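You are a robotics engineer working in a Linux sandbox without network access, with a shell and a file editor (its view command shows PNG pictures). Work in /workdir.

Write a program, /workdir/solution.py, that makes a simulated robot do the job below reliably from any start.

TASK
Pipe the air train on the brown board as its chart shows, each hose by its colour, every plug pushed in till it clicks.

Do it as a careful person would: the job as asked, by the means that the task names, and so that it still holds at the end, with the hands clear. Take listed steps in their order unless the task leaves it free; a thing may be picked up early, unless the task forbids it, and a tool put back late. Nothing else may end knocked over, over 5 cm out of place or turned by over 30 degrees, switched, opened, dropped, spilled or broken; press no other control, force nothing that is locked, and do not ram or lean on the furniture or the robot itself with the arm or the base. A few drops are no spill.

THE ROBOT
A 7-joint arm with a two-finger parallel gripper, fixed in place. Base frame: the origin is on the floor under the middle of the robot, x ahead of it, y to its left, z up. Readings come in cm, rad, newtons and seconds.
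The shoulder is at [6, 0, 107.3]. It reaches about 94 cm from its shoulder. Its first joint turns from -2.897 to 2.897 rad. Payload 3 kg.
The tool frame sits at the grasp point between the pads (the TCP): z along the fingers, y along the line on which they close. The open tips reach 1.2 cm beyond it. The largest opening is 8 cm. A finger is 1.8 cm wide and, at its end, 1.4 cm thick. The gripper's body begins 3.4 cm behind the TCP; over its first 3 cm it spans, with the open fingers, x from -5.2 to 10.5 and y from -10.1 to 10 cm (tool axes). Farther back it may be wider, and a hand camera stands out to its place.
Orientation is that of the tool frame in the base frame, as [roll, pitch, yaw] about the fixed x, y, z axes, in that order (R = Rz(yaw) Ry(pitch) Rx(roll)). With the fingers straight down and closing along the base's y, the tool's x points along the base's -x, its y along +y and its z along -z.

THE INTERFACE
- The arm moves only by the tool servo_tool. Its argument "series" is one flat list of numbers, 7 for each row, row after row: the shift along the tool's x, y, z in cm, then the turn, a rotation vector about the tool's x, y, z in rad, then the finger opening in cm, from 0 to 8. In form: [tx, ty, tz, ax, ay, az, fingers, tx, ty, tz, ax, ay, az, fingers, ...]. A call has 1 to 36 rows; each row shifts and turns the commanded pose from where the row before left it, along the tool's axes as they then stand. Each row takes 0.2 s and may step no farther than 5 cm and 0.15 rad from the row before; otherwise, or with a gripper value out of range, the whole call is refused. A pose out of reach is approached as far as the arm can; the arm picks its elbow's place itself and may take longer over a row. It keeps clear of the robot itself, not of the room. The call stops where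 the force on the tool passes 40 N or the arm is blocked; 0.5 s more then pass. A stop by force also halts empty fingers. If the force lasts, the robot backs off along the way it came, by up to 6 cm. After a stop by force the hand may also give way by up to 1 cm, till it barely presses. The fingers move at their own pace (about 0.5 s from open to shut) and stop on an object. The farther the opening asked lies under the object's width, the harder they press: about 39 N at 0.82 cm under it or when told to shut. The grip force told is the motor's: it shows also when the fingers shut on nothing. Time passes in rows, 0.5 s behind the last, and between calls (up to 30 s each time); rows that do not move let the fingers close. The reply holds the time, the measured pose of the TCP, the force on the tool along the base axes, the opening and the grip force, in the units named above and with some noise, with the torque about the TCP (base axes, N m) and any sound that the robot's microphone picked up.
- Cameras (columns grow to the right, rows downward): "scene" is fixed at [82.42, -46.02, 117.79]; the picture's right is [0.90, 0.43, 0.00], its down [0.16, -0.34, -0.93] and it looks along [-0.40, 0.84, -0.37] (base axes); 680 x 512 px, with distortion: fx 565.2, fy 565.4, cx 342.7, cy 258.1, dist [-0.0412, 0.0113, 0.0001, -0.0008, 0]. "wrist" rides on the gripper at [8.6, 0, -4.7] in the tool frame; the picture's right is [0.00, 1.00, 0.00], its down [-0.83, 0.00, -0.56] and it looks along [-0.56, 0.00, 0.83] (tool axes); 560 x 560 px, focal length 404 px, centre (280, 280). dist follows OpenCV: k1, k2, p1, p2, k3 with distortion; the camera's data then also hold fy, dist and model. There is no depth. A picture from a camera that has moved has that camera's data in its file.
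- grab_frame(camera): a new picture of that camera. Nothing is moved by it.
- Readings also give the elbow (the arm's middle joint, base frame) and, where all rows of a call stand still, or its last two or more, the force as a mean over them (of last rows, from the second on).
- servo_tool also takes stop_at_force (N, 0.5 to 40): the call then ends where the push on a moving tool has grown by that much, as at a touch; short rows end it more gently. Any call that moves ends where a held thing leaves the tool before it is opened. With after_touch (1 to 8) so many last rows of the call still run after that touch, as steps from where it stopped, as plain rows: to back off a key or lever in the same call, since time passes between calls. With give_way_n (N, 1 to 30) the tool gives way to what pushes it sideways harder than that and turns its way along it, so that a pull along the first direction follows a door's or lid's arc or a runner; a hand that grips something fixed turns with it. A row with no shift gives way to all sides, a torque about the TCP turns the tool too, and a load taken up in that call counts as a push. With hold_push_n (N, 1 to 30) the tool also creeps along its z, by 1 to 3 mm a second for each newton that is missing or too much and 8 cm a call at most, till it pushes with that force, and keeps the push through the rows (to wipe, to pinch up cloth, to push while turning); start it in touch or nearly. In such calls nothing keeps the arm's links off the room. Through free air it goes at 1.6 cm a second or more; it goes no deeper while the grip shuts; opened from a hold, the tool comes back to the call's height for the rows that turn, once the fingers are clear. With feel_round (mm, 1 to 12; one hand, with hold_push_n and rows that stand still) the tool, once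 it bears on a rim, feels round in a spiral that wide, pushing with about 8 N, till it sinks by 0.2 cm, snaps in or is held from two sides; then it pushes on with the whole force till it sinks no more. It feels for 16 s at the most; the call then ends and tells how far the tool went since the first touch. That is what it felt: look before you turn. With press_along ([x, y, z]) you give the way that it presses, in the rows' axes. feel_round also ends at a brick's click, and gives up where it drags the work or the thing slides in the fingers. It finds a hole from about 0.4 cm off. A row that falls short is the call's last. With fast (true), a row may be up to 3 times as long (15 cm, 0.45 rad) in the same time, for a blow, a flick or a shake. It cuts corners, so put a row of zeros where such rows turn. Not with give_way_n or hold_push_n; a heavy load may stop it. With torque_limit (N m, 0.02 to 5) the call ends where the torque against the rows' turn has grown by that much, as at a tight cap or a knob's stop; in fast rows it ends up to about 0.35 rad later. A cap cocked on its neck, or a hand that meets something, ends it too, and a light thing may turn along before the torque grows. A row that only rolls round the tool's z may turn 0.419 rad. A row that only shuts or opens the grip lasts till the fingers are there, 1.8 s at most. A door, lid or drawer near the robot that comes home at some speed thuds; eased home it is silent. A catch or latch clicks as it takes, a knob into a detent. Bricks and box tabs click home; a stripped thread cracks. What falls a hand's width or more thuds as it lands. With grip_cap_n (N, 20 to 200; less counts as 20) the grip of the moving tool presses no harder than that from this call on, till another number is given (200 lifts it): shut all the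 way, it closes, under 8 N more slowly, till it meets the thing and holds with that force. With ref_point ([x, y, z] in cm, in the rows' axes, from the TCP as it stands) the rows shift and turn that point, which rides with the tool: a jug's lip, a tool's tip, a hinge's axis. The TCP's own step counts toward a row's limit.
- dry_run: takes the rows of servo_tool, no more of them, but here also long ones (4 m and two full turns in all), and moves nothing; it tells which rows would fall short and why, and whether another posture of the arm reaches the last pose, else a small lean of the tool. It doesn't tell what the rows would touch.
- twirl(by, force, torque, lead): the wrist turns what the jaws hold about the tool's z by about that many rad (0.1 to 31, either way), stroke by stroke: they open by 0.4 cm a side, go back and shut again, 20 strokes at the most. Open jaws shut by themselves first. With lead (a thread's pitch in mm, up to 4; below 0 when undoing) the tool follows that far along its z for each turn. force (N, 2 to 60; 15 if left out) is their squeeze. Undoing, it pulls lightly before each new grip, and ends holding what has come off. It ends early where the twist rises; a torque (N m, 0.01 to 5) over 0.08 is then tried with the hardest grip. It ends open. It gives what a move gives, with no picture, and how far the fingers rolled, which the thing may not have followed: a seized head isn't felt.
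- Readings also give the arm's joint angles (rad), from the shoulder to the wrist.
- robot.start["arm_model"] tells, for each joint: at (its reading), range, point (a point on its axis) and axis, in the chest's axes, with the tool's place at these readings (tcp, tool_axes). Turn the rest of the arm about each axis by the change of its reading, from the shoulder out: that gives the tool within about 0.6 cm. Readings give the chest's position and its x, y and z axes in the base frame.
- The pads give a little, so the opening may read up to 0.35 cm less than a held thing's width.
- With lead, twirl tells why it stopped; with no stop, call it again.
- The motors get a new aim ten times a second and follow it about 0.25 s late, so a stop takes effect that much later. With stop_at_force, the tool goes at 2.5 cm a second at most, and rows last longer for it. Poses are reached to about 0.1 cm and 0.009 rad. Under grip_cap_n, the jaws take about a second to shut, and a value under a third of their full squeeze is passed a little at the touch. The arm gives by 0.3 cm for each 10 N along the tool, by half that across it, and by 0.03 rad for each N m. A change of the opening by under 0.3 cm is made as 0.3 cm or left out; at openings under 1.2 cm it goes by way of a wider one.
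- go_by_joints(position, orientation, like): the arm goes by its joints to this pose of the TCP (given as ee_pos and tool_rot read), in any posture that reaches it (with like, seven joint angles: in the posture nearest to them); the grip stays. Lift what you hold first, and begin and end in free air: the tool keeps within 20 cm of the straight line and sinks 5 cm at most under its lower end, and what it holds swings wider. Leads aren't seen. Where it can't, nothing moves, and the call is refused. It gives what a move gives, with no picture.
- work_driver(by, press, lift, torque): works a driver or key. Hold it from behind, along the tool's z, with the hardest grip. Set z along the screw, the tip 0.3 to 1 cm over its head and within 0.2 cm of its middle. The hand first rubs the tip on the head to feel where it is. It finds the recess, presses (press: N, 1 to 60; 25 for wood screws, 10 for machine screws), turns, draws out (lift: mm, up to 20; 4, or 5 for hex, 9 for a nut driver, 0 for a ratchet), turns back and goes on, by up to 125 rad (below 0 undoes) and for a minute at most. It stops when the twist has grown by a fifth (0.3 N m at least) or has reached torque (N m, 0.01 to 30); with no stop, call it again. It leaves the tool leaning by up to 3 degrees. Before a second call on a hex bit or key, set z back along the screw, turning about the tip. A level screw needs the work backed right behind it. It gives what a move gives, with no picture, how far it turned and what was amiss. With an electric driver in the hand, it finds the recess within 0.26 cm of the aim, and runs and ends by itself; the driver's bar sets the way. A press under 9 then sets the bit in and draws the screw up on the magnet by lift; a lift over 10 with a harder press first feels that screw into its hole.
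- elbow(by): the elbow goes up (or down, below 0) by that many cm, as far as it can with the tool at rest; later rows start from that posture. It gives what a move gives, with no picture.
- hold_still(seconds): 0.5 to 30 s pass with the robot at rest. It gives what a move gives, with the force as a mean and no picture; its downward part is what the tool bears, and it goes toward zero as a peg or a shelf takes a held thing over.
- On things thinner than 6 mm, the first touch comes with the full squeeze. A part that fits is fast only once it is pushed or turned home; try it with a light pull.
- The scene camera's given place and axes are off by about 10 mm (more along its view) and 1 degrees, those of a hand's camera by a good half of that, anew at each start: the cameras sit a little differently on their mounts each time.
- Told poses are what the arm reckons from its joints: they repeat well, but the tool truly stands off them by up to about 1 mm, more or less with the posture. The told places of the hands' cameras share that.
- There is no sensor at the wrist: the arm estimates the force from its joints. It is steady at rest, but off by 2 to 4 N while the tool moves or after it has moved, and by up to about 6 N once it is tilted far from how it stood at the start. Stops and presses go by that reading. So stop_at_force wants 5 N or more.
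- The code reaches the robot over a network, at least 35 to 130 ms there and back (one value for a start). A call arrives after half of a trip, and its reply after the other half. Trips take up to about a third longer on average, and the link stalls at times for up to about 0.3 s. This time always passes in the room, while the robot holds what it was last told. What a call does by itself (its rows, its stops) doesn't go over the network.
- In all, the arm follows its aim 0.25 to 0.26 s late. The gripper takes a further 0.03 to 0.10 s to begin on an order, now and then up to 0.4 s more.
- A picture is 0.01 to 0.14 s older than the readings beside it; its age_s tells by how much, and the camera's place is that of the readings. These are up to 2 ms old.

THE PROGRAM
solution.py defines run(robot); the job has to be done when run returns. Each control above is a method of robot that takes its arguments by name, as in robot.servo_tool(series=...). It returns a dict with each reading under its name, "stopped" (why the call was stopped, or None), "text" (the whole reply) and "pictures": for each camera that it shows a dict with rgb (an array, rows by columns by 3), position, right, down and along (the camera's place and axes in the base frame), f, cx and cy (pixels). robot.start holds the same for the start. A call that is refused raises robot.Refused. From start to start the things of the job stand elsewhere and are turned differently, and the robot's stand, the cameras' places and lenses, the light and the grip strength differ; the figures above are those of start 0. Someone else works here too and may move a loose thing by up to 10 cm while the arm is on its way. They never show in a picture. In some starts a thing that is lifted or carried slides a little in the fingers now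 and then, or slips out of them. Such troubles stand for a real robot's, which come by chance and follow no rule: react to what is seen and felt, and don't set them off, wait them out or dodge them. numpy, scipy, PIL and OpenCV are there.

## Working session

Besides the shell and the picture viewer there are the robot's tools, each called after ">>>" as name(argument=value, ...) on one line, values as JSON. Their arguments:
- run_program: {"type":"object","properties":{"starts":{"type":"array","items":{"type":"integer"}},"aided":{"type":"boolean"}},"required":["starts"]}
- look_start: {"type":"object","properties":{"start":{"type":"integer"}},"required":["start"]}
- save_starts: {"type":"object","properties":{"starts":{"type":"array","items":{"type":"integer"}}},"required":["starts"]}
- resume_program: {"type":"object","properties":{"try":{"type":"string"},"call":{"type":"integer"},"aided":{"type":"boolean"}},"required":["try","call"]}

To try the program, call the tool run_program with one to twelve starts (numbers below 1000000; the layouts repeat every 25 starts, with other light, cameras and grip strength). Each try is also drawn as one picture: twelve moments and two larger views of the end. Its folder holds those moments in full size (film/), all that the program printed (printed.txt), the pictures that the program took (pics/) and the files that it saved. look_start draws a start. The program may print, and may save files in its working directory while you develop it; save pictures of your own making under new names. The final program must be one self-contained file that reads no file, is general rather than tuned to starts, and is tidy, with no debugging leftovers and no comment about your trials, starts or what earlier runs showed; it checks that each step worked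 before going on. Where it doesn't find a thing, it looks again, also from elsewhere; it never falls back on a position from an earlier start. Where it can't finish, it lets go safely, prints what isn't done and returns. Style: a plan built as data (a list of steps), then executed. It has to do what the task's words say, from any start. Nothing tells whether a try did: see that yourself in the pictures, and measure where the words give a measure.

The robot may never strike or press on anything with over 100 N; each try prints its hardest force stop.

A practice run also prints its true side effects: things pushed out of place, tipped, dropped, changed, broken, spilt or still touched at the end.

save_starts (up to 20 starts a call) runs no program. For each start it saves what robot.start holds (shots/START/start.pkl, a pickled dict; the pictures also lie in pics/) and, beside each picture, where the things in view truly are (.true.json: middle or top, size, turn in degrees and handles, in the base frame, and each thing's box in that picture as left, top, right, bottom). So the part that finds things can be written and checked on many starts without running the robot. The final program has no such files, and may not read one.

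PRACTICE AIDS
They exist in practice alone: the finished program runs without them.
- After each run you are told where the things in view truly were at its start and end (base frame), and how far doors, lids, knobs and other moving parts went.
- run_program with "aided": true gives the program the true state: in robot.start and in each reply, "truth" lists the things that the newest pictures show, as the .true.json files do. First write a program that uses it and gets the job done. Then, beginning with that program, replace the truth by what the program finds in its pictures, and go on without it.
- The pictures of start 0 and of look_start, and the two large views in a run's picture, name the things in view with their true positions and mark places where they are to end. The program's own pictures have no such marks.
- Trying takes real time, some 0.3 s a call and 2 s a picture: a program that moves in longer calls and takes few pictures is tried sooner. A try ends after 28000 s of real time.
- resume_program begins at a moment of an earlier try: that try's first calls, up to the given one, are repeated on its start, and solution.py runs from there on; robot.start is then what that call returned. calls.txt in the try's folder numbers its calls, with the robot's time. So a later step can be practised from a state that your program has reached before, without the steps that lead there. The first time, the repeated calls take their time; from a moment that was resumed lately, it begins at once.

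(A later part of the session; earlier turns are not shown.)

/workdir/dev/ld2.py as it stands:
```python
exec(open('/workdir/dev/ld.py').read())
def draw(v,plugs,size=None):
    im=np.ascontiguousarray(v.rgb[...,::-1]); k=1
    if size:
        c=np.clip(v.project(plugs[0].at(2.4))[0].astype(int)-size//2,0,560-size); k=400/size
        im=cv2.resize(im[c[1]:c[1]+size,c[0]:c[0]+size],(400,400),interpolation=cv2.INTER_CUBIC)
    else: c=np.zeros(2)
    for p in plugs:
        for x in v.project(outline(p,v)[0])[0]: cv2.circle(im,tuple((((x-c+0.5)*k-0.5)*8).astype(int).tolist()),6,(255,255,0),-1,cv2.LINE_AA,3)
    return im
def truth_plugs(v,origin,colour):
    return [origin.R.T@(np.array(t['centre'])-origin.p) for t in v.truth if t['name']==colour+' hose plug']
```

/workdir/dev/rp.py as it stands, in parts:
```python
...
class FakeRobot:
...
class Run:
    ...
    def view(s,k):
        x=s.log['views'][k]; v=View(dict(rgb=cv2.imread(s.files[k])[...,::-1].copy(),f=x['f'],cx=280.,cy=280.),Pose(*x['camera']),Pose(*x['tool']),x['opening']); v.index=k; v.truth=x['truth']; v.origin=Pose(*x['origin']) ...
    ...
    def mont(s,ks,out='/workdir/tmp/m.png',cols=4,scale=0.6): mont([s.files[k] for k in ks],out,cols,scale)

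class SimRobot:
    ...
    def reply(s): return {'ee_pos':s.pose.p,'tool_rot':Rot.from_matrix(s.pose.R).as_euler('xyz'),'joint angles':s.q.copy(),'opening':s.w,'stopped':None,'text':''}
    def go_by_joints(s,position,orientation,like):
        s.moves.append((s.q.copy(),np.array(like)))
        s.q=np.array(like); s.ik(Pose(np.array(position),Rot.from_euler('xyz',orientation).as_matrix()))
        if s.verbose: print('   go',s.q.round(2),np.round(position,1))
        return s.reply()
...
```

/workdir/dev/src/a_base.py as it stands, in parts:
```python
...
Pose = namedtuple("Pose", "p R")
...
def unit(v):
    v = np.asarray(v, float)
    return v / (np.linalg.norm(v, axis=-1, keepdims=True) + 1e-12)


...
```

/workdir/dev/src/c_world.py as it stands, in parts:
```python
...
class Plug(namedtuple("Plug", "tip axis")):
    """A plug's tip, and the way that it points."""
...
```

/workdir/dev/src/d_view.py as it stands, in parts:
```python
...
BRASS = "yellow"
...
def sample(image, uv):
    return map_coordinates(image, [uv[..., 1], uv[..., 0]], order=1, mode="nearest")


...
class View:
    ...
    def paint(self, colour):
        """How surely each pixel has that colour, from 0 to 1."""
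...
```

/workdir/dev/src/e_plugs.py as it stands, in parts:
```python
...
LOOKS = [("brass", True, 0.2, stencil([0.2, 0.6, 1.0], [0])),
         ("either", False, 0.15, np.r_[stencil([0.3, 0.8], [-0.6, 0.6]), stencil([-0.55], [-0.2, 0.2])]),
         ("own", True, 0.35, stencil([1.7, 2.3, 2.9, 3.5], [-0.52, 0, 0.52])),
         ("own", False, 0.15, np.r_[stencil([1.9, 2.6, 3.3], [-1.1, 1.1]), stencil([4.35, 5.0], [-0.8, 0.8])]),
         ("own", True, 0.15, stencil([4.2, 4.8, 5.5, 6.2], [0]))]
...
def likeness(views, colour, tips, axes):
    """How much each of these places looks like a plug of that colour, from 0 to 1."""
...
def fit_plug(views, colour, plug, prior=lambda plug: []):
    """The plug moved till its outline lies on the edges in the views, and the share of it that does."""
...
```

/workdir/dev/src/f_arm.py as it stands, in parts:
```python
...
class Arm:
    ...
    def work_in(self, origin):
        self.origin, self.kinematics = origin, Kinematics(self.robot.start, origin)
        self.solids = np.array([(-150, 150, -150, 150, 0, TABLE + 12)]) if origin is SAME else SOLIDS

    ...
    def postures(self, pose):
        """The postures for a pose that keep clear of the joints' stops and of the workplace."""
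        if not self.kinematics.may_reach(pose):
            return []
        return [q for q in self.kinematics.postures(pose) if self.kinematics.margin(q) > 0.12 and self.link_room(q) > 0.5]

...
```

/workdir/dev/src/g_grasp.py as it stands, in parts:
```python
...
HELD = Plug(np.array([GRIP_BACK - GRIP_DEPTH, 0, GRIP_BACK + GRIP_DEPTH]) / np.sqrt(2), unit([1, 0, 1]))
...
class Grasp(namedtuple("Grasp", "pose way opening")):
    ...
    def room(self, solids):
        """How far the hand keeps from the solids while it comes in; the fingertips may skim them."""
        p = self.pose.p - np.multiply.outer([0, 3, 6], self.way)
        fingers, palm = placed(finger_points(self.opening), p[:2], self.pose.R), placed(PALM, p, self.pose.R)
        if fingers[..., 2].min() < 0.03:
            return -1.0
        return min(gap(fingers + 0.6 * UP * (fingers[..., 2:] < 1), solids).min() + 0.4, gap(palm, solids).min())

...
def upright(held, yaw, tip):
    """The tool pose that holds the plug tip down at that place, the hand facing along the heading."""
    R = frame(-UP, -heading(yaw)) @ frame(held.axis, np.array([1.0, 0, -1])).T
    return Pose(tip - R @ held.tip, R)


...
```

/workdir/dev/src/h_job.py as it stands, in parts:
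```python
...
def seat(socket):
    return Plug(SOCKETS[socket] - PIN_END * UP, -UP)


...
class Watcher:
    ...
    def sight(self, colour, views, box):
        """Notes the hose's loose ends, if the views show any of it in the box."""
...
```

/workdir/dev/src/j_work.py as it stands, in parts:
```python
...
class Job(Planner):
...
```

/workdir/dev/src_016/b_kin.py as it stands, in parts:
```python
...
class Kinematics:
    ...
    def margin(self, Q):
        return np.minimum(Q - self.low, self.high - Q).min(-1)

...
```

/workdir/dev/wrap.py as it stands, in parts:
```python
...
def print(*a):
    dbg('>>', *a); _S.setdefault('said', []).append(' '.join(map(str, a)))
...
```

```bash
cd /workdir
cat > tmp/t7.py <<'E'
exec(open('/workdir/dev/rp.py').read())
C=pickle.load(open('/workdir/tmp/cals.pkl','rb')); print(type(C), list(C)[:20] if isinstance(C,dict) else len(C))
x=list(C.values())[0] if isinstance(C,dict) else C[0]; print(x)
R=Run('018_start0'); e=[e for e in R.log['events'] if e[0]=='locate'][0]; print(e[2]['ends']['black'][0][1][20:].round(1).tolist())
R=Run('018_start3'); e=[e for e in R.log['events'] if e[0]=='locate'][0]; print(e[2]['ends']['black'][0][1][20:].round(1).tolist())
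E
python3 tmp/t7.py; cat shots/1/pics/000_scene.true.json | head -c 600
```

```text
<class 'dict'> ['runs/008_start0', 'runs/008_start1', 'runs/008_start2', 'runs/008_start3', 'runs/009_start4', 'runs/009_start6', 'runs/009_start10', 'runs/009_start12', 'runs/009_start13']
(array([ 0.2 ,  0.2 , -0.69,  0.01,  0.  , -0.  ]), array([35.21, 50.42, 74.  ]), array([ 0.71, -0.71,  0.  ]))
[[-18.2, 7.6, 0.5], [-17.4, 7.0, 0.6], [-16.7, 6.3, 0.6], [-16.2, 5.5, 1.0], [-15.8, 4.7, 1.4], [-15.4, 3.9, 1.8], [-14.9, 3.1, 2.3], [-14.4, 2.4, 2.8], [-14.0, 1.9, 3.5], [-13.7, 1.3, 4.3], [-13.5, 0.8, 5.2], [-13.4, 0.3, 6.0], [-13.2, -0.1, 6.9], [-12.9, -0.5, 7.8], [-12.5, -0.9, 8.6], [-12.0, -1.3, 9.4], [-11.6, -1.9, 10.1], [-11.3, -2.6, 10.7]]
[[-20.5, 5.5, 0.5], [-19.5, 5.3, 0.5], [-18.6, 5.0, 0.4], [-17.7, 4.5, 0.4], [-16.9, 4.0, 0.7], [-16.3, 3.3, 1.1], [-15.7, 2.7, 1.6], [-15.3, 2.2, 2.4], [-14.9, 1.5, 3.0], [-14.5, 1.1, 3.8], [-14.2, 0.5, 4.6], [-13.9, 0.2, 5.5], [-13.6, -0.2, 6.4], [-13.2, -0.6, 7.2], [-12.9, -1.0, 8.1], [-12.3, -1.2, 8.9], [-11.7, -1.6, 9.6], [-11.1, -2.0, 10.2]]
{"time_s": 0.0, "things": [{"name": "blue air hose", "centre": [69.4, 10.8, 74.4], "corners": [[63.2, 3.3, 74.7], [76.5, 14.2, 74.3], [74.7, 16.6, 74.3], [61.2, 7.9, 74.7]], "top_z": 74.7, "box": [379, 324, 430, 348]}, {"name": "blue hose plug", "centre": [61.3, 1.9, 74.7], "size": [1.5, 1.5, 4.8], "yaw": -63.0, "tilt": 90, "foot_top_z": [74.0, 75.5], "box": [367, 347, 382, 353]}, {"name": "blue hose plug", "centre": [59.4, 6.4, 74.7], "size": [1.5, 1.5, 4.8], "yaw": -59.0, "tilt": 90, "foot_top_z": [74.0, 75.5], "box": [364, 335, 379, 342]}, {"name": "red air hose", "centre": [20.3, 52.0, 74.
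```

```bash
cd /workdir && cat > tmp/t7.py <<'E'
exec(open('/workdir/dev/rp.py').read())
L=pickle.load(open('/workdir/tmp/layouts.pkl','rb'))
for k,(o,H) in L.items():
    j=Job(FakeRobot(pickle.load(open('/workdir/shots/%d/start.pkl'%k,'rb')))); j.arm.work_in(Pose(*o)); K=j.arm.kinematics; K.high[0]=2.4
    print('start',k,K.shoulder.round(0),'az %.0f'%np.degrees(np.arctan2(o[1][1,1],o[1][0,1])))
    out=[]
    for sock,sg in [('FLOW IN',-1),('FLOW OUT',-1),('FOAM IN',1),('FOAM OUT',1),('METER IN',1)]:
        out.append(sock+' '+' '.join('%d/%.1f'%(len(P:=j.arm.postures(upright(HELD,np.radians(sg*y),seat(sock).tip))),max([K.margin(q) for q in P],default=0)) for y in (40,55,70,85)))
    print('   ',' | '.join(out))
E
python3 tmp/t7.py
```

```text
start 0 [ 15. -56.  33.] az 45
    FLOW IN 1/0.2 1/0.2 1/0.2 1/0.2 | FLOW OUT 1/0.2 1/0.2 1/0.2 1/0.2 | FOAM IN 6/0.8 5/0.9 4/1.0 4/1.1 | FOAM OUT 6/0.8 5/0.9 4/1.1 4/1.2 | METER IN 4/0.9 4/1.1 4/1.1 3/1.0
start 1 [ 15. -56.  33.] az 45
    FLOW IN 1/0.2 1/0.2 1/0.2 1/0.2 | FLOW OUT 1/0.2 1/0.2 1/0.2 1/0.2 | FOAM IN 6/0.8 5/0.9 4/1.0 4/1.1 | FOAM OUT 6/0.8 5/0.9 4/1.1 4/1.2 | METER IN 4/0.9 4/1.1 4/1.1 3/1.0
start 2 [  5. -56.  33.] az 45
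    FLOW IN 5/0.3 1/0.3 1/0.3 1/0.3 | FLOW OUT 5/0.4 1/0.3 1/0.3 1/0.3 | FOAM IN 5/0.9 4/1.1 4/1.2 3/1.1 | FOAM OUT 5/1.0 4/1.1 4/1.1 3/1.0 | METER IN 4/1.1 3/1.1 3/1.0 3/0.9
start 3 [ 30. -61.  33.] az 45
    FLOW IN 1/0.3 1/0.3 1/0.3 1/0.2 | FLOW OUT 1/0.3 1/0.3 1/0.3 1/0.3 | FOAM IN 7/0.9 6/0.9 5/1.0 4/1.1 | FOAM OUT 8/0.9 6/0.9 5/1.0 4/1.2 | METER IN 5/0.9 4/1.0 3/1.1 3/1.1
start 4 [ 15. -52.  33.] az 45
    FLOW IN 0/0.0 0/0.0 0/0.0 1/0.1 | FLOW OUT 2/0.1 0/0.0 0/0.0 0/0.0 | FOAM IN 7/0.6 6/0.7 4/0.8 4/1.0 | FOAM OUT 5/0.7 4/0.8 4/0.9 4/1.0 | METER IN 5/0.8 4/0.9 4/1.1 3/1.1
start 6 [  5. -56.  33.] az 45
    FLOW IN 5/0.3 1/0.3 1/0.3 1/0.3 | FLOW OUT 5/0.4 1/0.3 1/0.3 1/0.3 | FOAM IN 5/0.9 4/1.0 4/1.2 3/1.1 | FOAM OUT 5/1.0 4/1.1 4/1.1 3/1.0 | METER IN 4/1.1 3/1.1 3/1.0 3/0.9
start 10 [ 15. -51.  33.] az 45
    FLOW IN 0/0.0 0/0.0 0/0.0 1/0.1 | FLOW OUT 2/0.1 0/0.0 0/0.0 0/0.0 | FOAM IN 7/0.6 6/0.7 4/0.8 4/1.0 | FOAM OUT 5/0.7 4/0.8 4/0.9 4/1.0 | METER IN 5/0.8 4/0.9 4/1.1 3/1.1
start 12 [ 10. -66.  33.] az 45
    FLOW IN 2/0.5 1/0.5 1/0.4 1/0.4 | FLOW OUT 3/0.5 1/0.5 1/0.5 1/0.4 | FOAM IN 4/1.1 4/1.1 3/1.0 3/0.9 | FOAM OUT 4/1.1 3/1.1 3/1.0 3/0.8 | METER IN 4/1.0 3/0.9 3/0.8 3/0.7
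start 13 [ 16. -60.  33.] az 0
    FLOW IN 2/0.6 1/0.6 1/0.5 1/0.4 | FLOW OUT 2/0.7 1/0.6 1/0.5 1/0.4 | FOAM IN 6/0.9 5/1.0 4/1.1 4/1.1 | FOAM OUT 6/0.9 5/1.0 4/1.1 4/1.1 | METER IN 4/1.0 3/1.1 3/1.1 3/1.0
```

```bash
cd /workdir && cat > tmp/t7.py <<'E'
exec(open('/workdir/dev/rp.py').read())
L=pickle.load(open('/workdir/tmp/layouts.pkl','rb'))
for k,(o,H) in L.items():
    if k in (1,6): continue
    j=Job(FakeRobot(pickle.load(open('/workdir/shots/%d/start.pkl'%k,'rb')))); j.arm.work_in(Pose(*o)); K=j.arm.kinematics; K.high[0]=2.45
    print('start',k,K.shoulder.round(0))
    for sock in ['FLOW IN','DRYER OUT','FOAM IN']:
        print('   ',sock,' '.join('%d:%d/%.1f'%(y,len(P:=j.arm.postures(upright(HELD,np.radians(y),seat(sock).tip))),max([K.margin(q) for q in P],default=0)) for y in (-85,-70,-55,-40,-20,0,20,55,70)))
    if k in (0,10):
        for y in (-55,0): print(y,*j.arm.postures(upright(HELD,np.radians(y),seat('FOAM IN').tip)),sep='\n     ')
E
python3 tmp/t7.py
```

```text
start 0 [ 15. -56.  33.]
    FLOW IN -85:1/0.2 -70:1/0.2 -55:1/0.2 -40:1/0.2 -20:5/0.4 0:3/0.4 20:2/0.5 55:7/0.8 70:5/0.8
    DRYER OUT -85:1/0.3 -70:1/0.3 -55:1/0.3 -40:5/0.3 -20:3/0.4 0:2/0.5 20:3/0.6 55:6/0.8 70:5/0.9
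    FOAM IN -85:1/0.5 -70:1/0.5 -55:5/0.5 -40:5/0.5 -20:2/0.4 0:3/0.5 20:6/0.8 55:5/0.9 70:4/1.0
-55
     [ 1.87  0.84 -1.1   2.43  0.08 -0.07  1.16]
     [ 1.94  0.98 -1.04  2.33  1.03  0.03  0.39]
     [ 1.56  0.82 -0.72  1.91  2.44 -0.37 -1.24]
     [ 1.75  1.04 -1.23  1.91 -2.44 -0.37 -2.58]
     [-0.64  1.43  1.45  2.36 -2.29  1.66  1.93]
0
     [-0.82  1.07  1.21  2.29 -2.34  0.46  1.31]
     [ 1.97  1.07 -1.3   2.38  2.34  0.86 -1.66]
     [ 1.23  0.4  -0.58  2.25  2.42  0.33 -2.36]
start 2 [  5. -56.  33.]
    FLOW IN -85:1/0.3 -70:1/0.3 -55:1/0.3 -40:5/0.3 -20:4/0.4 0:2/0.4 20:3/0.5 55:6/0.8 70:5/0.9
    DRYER OUT -85:1/0.5 -70:1/0.4 -55:4/0.5 -40:5/0.5 -20:3/0.5 0:2/0.5 20:6/0.8 55:5/0.8 70:4/1.0
    FOAM IN -85:2/0.7 -70:2/0.7 -55:6/0.5 -40:4/0.5 -20:2/0.5 0:5/0.7 20:8/0.9 55:4/1.1 70:4/1.2
start 3 [ 30. -61.  33.]
    FLOW IN -85:1/0.2 -70:1/0.3 -55:1/0.3 -40:1/0.3 -20:2/0.4 0:7/0.4 20:4/0.6 55:6/0.8 70:4/1.0
    DRYER OUT -85:1/0.3 -70:1/0.3 -55:1/0.3 -40:1/0.3 -20:5/0.4 0:4/0.4 20:2/0.6 55:7/1.0 70:4/1.0
    FOAM IN -85:1/0.4 -70:1/0.4 -55:1/0.4 -40:5/0.4 -20:4/0.5 0:2/0.5 20:3/0.7 55:6/0.9 70:5/1.0
start 4 [ 15. -52.  33.]
    FLOW IN -85:1/0.1 -70:0/0.0 -55:0/0.0 -40:0/0.0 -20:4/0.2 0:2/0.4 20:2/0.4 55:6/0.7 70:6/0.7
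    DRYER OUT -85:1/0.2 -70:1/0.2 -55:1/0.2 -40:5/0.3 -20:3/0.4 0:2/0.4 20:3/0.5 55:7/0.6 70:5/0.7
    FOAM IN -85:1/0.4 -70:1/0.4 -55:5/0.5 -40:4/0.5 -20:2/0.4 0:2/0.5 20:6/0.7 55:6/0.7 70:4/0.8
start 10 [ 15. -51.  33.]
    FLOW IN -85:1/0.1 -70:0/0.0 -55:0/0.0 -40:0/0.0 -20:4/0.2 0:2/0.4 20:2/0.4 55:5/0.7 70:6/0.7
    DRYER OUT -85:1/0.2 -70:1/0.2 -55:1/0.2 -40:5/0.3 -20:3/0.4 0:2/0.4 20:3/0.5 55:7/0.6 70:5/0.7
    FOAM IN -85:1/0.4 -70:1/0.4 -55:5/0.5 -40:4/0.4 -20:2/0.4 0:2/0.5 20:6/0.7 55:6/0.7 70:4/0.8
-55
     [ 1.97  0.85 -1.    2.48  1.07 -0.1   0.33]
     [ 1.98  0.82 -1.27  2.57 -0.45 -0.14  1.63]
     [ 1.86  0.94 -1.26  2.12 -2.42 -0.27 -2.66]
     [ 1.76  0.8  -0.86  2.12  2.42 -0.27 -1.14]
     [-0.76  1.44  1.46  2.52 -2.32  1.7   1.95]
0
     [ 1.88  0.62 -1.2   2.47  2.37  0.61 -2.06]
     [-1.05  1.28  1.29  2.48 -2.37  0.62  1.11]
start 12 [ 10. -66.  33.]
    FLOW IN -85:1/0.4 -70:1/0.5 -55:1/0.5 -40:2/0.5 -20:6/0.4 0:4/0.5 20:4/0.6 55:5/1.1 70:4/1.1
    DRYER OUT -85:1/0.5 -70:1/0.6 -55:3/0.7 -40:6/0.6 -20:5/0.5 0:3/0.6 20:5/0.8 55:4/1.1 70:3/1.1
    FOAM IN -85:1/0.6 -70:2/0.6 -55:4/0.6 -40:6/0.5 -20:5/0.6 0:4/0.8 20:7/1.0 55:4/1.1 70:3/1.0
start 13 [ 16. -60.  33.]
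    FLOW IN -85:1/0.4 -70:1/0.5 -55:1/0.6 -40:2/0.6 -20:6/0.5 0:3/0.5 20:3/0.5 55:8/0.9 70:5/1.0
    DRYER OUT -85:1/0.4 -70:1/0.6 -55:2/0.7 -40:6/0.6 -20:5/0.5 0:2/0.5 20:4/0.7 55:6/0.9 70:5/1.0
    FOAM IN -85:1/0.6 -70:2/0.7 -55:5/0.7 -40:5/0.6 -20:3/0.5 0:3/0.6 20:7/0.9 55:5/1.0 70:4/1.1
```

```bash
cd /workdir && cat > tmp/t7.py <<'E'
exec(open('/workdir/dev/rp.py').read())
A=Run('018_start2'); B=Run('018_start3')
mont([A.files[k] for k in (37,38,39,40)]+[B.files[k] for k in (138,141,142,46)],'tmp/m.png',4,0.7)
E
python3 tmp/t7.py
```

```text
(no output)
```

View /workdir/tmp/m.png

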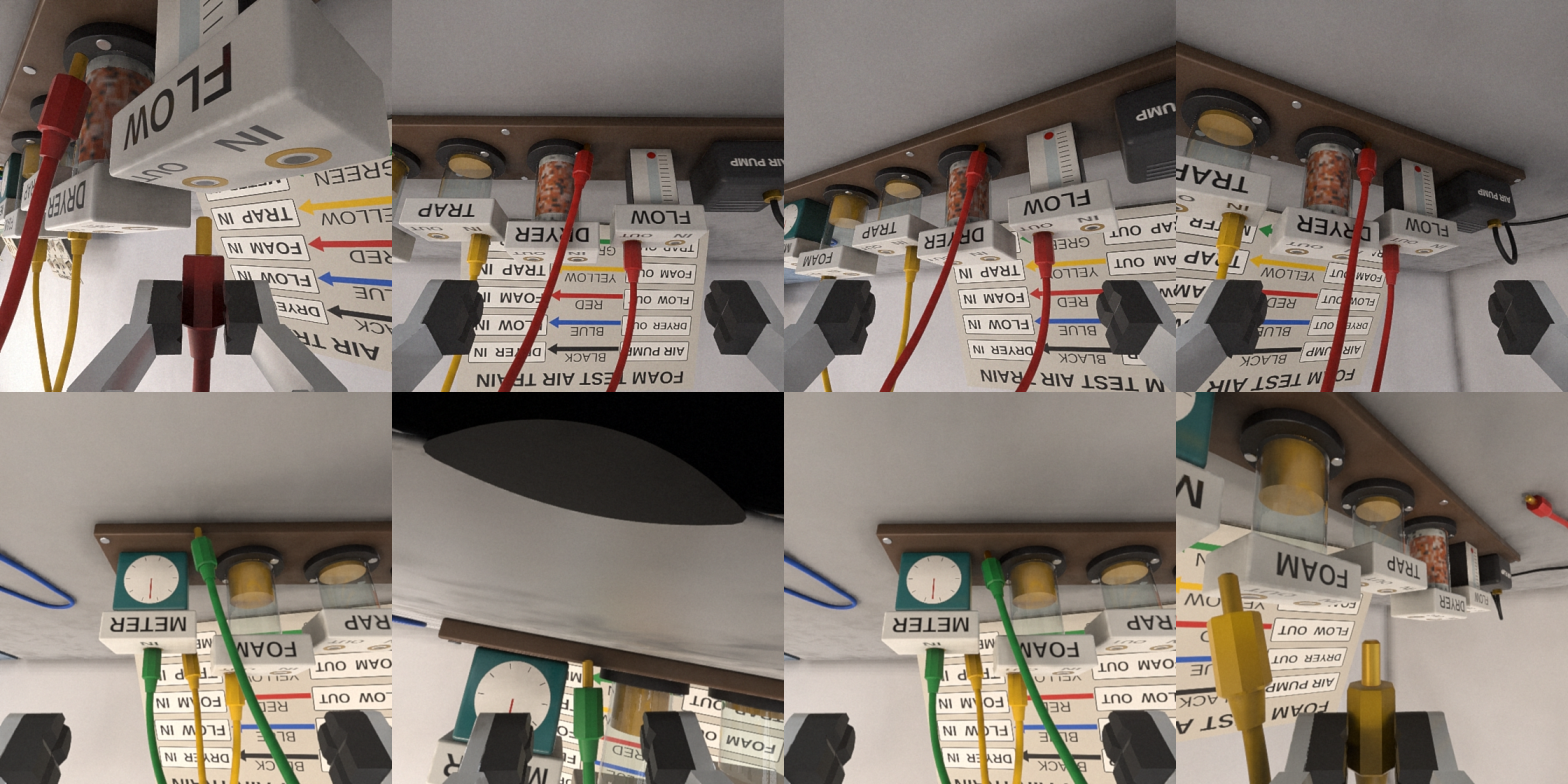

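```bash
cd /workdir && cat > tmp/t7.py <<'E'
exec(open('/workdir/dev/rp.py').read())
A=Run('018_start2'); V=[A.view(k) for k in (38,39,40)]
p=Plug(np.array([8.1,-3.3,3.5])+2.4*unit([-0.14,0.18,-0.97]),unit([-0.14,0.18,-0.97])); p,share=fit_plug(V,'red',p); print(p,share,likeness(V,'red',*p))
for kind,present,weight,spots in LOOKS:
    for v in V:
        side=unit(np.cross(p.axis,p.tip-v.camera.p)); uv,_,cl=v.sight(p.tip-spots[:,:1]*p.axis+spots[:,1:]*side)
        w={"brass": [BRASS], "own": ['red'], "either": [BRASS, 'red']}[kind]
        print(kind,present,np.max([sample(v.paint(c),uv) for c in w],0).round(1), *([np.array([sample(x,uv) for x in v.hsv]).T.round(2).tolist()] if kind=='brass' else []))
mont([draw(v,[p],120) for v in V],'tmp/m.png',3)
E
python3 tmp/t7.py
```

```text
Plug(tip=array([ 7.77, -2.93,  1.21]), axis=array([-0.14,  0.18, -0.97])) 0.7666666666666667 [0.65]
brass True [0. 0. 0.] [[29.469999313354492, 0.9700000286102295, 0.30000001192092896], [27.31999969482422, 0.9599999785423279, 0.3700000047683716], [3.9700000286102295, 0.8700000047683716, 0.6399999856948853]]
brass True [0.  0.7 0. ] [[28.670000076293945, 0.8899999856948853, 0.36000001430511475], [34.130001068115234, 0.9200000166893005, 0.38999998569488525], [4.159999847412109, 0.8299999833106995, 0.49000000953674316]]
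brass True [0. 0. 0.] [[29.579999923706055, 0.8700000047683716, 0.28999999165534973], [16.020000457763672, 0.9599999785423279, 0.38999998569488525], [5.179999828338623, 0.9100000262260437, 0.7400000095367432]]
either False [0.  0.  0.  0.4 0.  0. ]
either False [0.  0.  0.1 0.1 0.1 0. ]
either False [0.  0.  0.3 0.7 0.  0. ]
own True [1. 1. 1. 1. 1. 1. 1. 1. 1. 1. 1. 1.]
own True [1. 1. 1. 1. 1. 1. 1. 1. 1. 1. 1. 1.]
own True [1. 1. 1. 1. 1. 1. 1. 1. 1. 1. 1. 1.]
own False [0. 0. 0. 0. 0. 0. 0. 0. 0. 0.]
own False [0. 0. 0. 0. 0. 0. 0. 0. 0. 0.]
own False [0. 0. 0. 0. 0. 0. 0. 0. 0. 0.]
own True [1. 1. 1. 1.]
own True [1. 1. 1. 1.]
own True [1. 1. 1. 1.]
```

View /workdir/tmp/m.png

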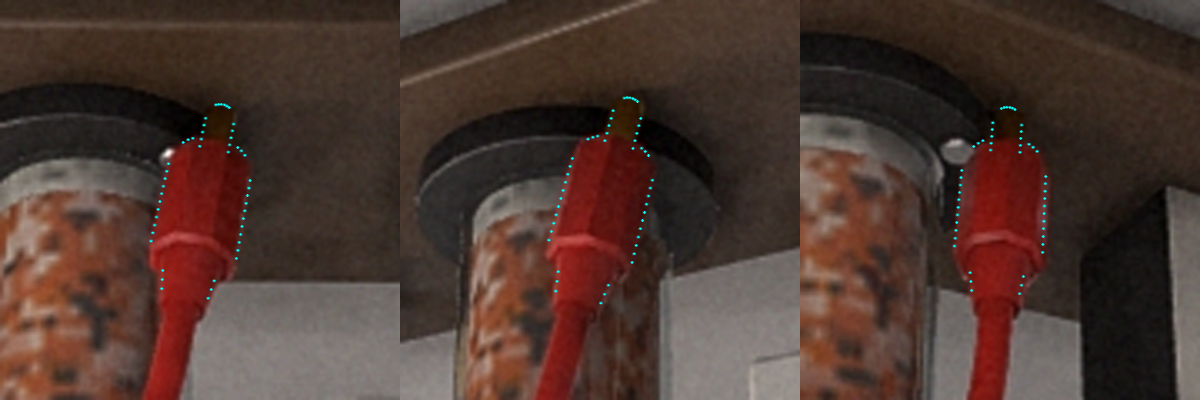

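```bash
cd /workdir && cat > tmp/t7.py <<'E'
exec(open('/workdir/dev/rp.py').read())
import json
L=pickle.load(open('/workdir/tmp/layouts.pkl','rb'))
ims=[]
for k in range(15):
    j=json.load(open(f'shots/{k}/pics/000_scene.json')); im=cv2.imread(f'shots/{k}/pics/000_scene.png'); T=json.load(open(f'shots/{k}/pics/000_scene.true.json'))['things']
    P=np.array(j['position']); R=np.array([j['right'],j['down'],j['along']])
    c=np.mean([t['centre'] for t in T if t['name'] in('blue air hose','green air hose')],0); az=np.radians(0 if k==13 else 45)
    sx=np.array([np.sin(az),-np.cos(az),0]); dx=np.array([np.cos(az),np.sin(az),0])
    u,v=np.meshgrid(np.arange(-26,22,0.17),np.arange(18,-22,-0.17)); X=c+u[...,None]*sx+v[...,None]*dx
    uv=cv2.projectPoints(X.reshape(-1,3),cv2.Rodrigues(R)[0],-R@P,np.array([[j['f'],0,j['cx']],[0,j['fy'],j['cy']],[0,0,1]]),np.array(j['dist'],float))[0].reshape(*u.shape,2).astype(np.float32)
    o=cv2.remap(im,uv[...,0],uv[...,1],cv2.INTER_CUBIC); cv2.putText(o,str(k),(5,20),0,0.7,(255,0,255),2); ims.append(o)
mont(ims,'tmp/m.png',5)
E
python3 tmp/t7.py
```

```text
(no output)
```

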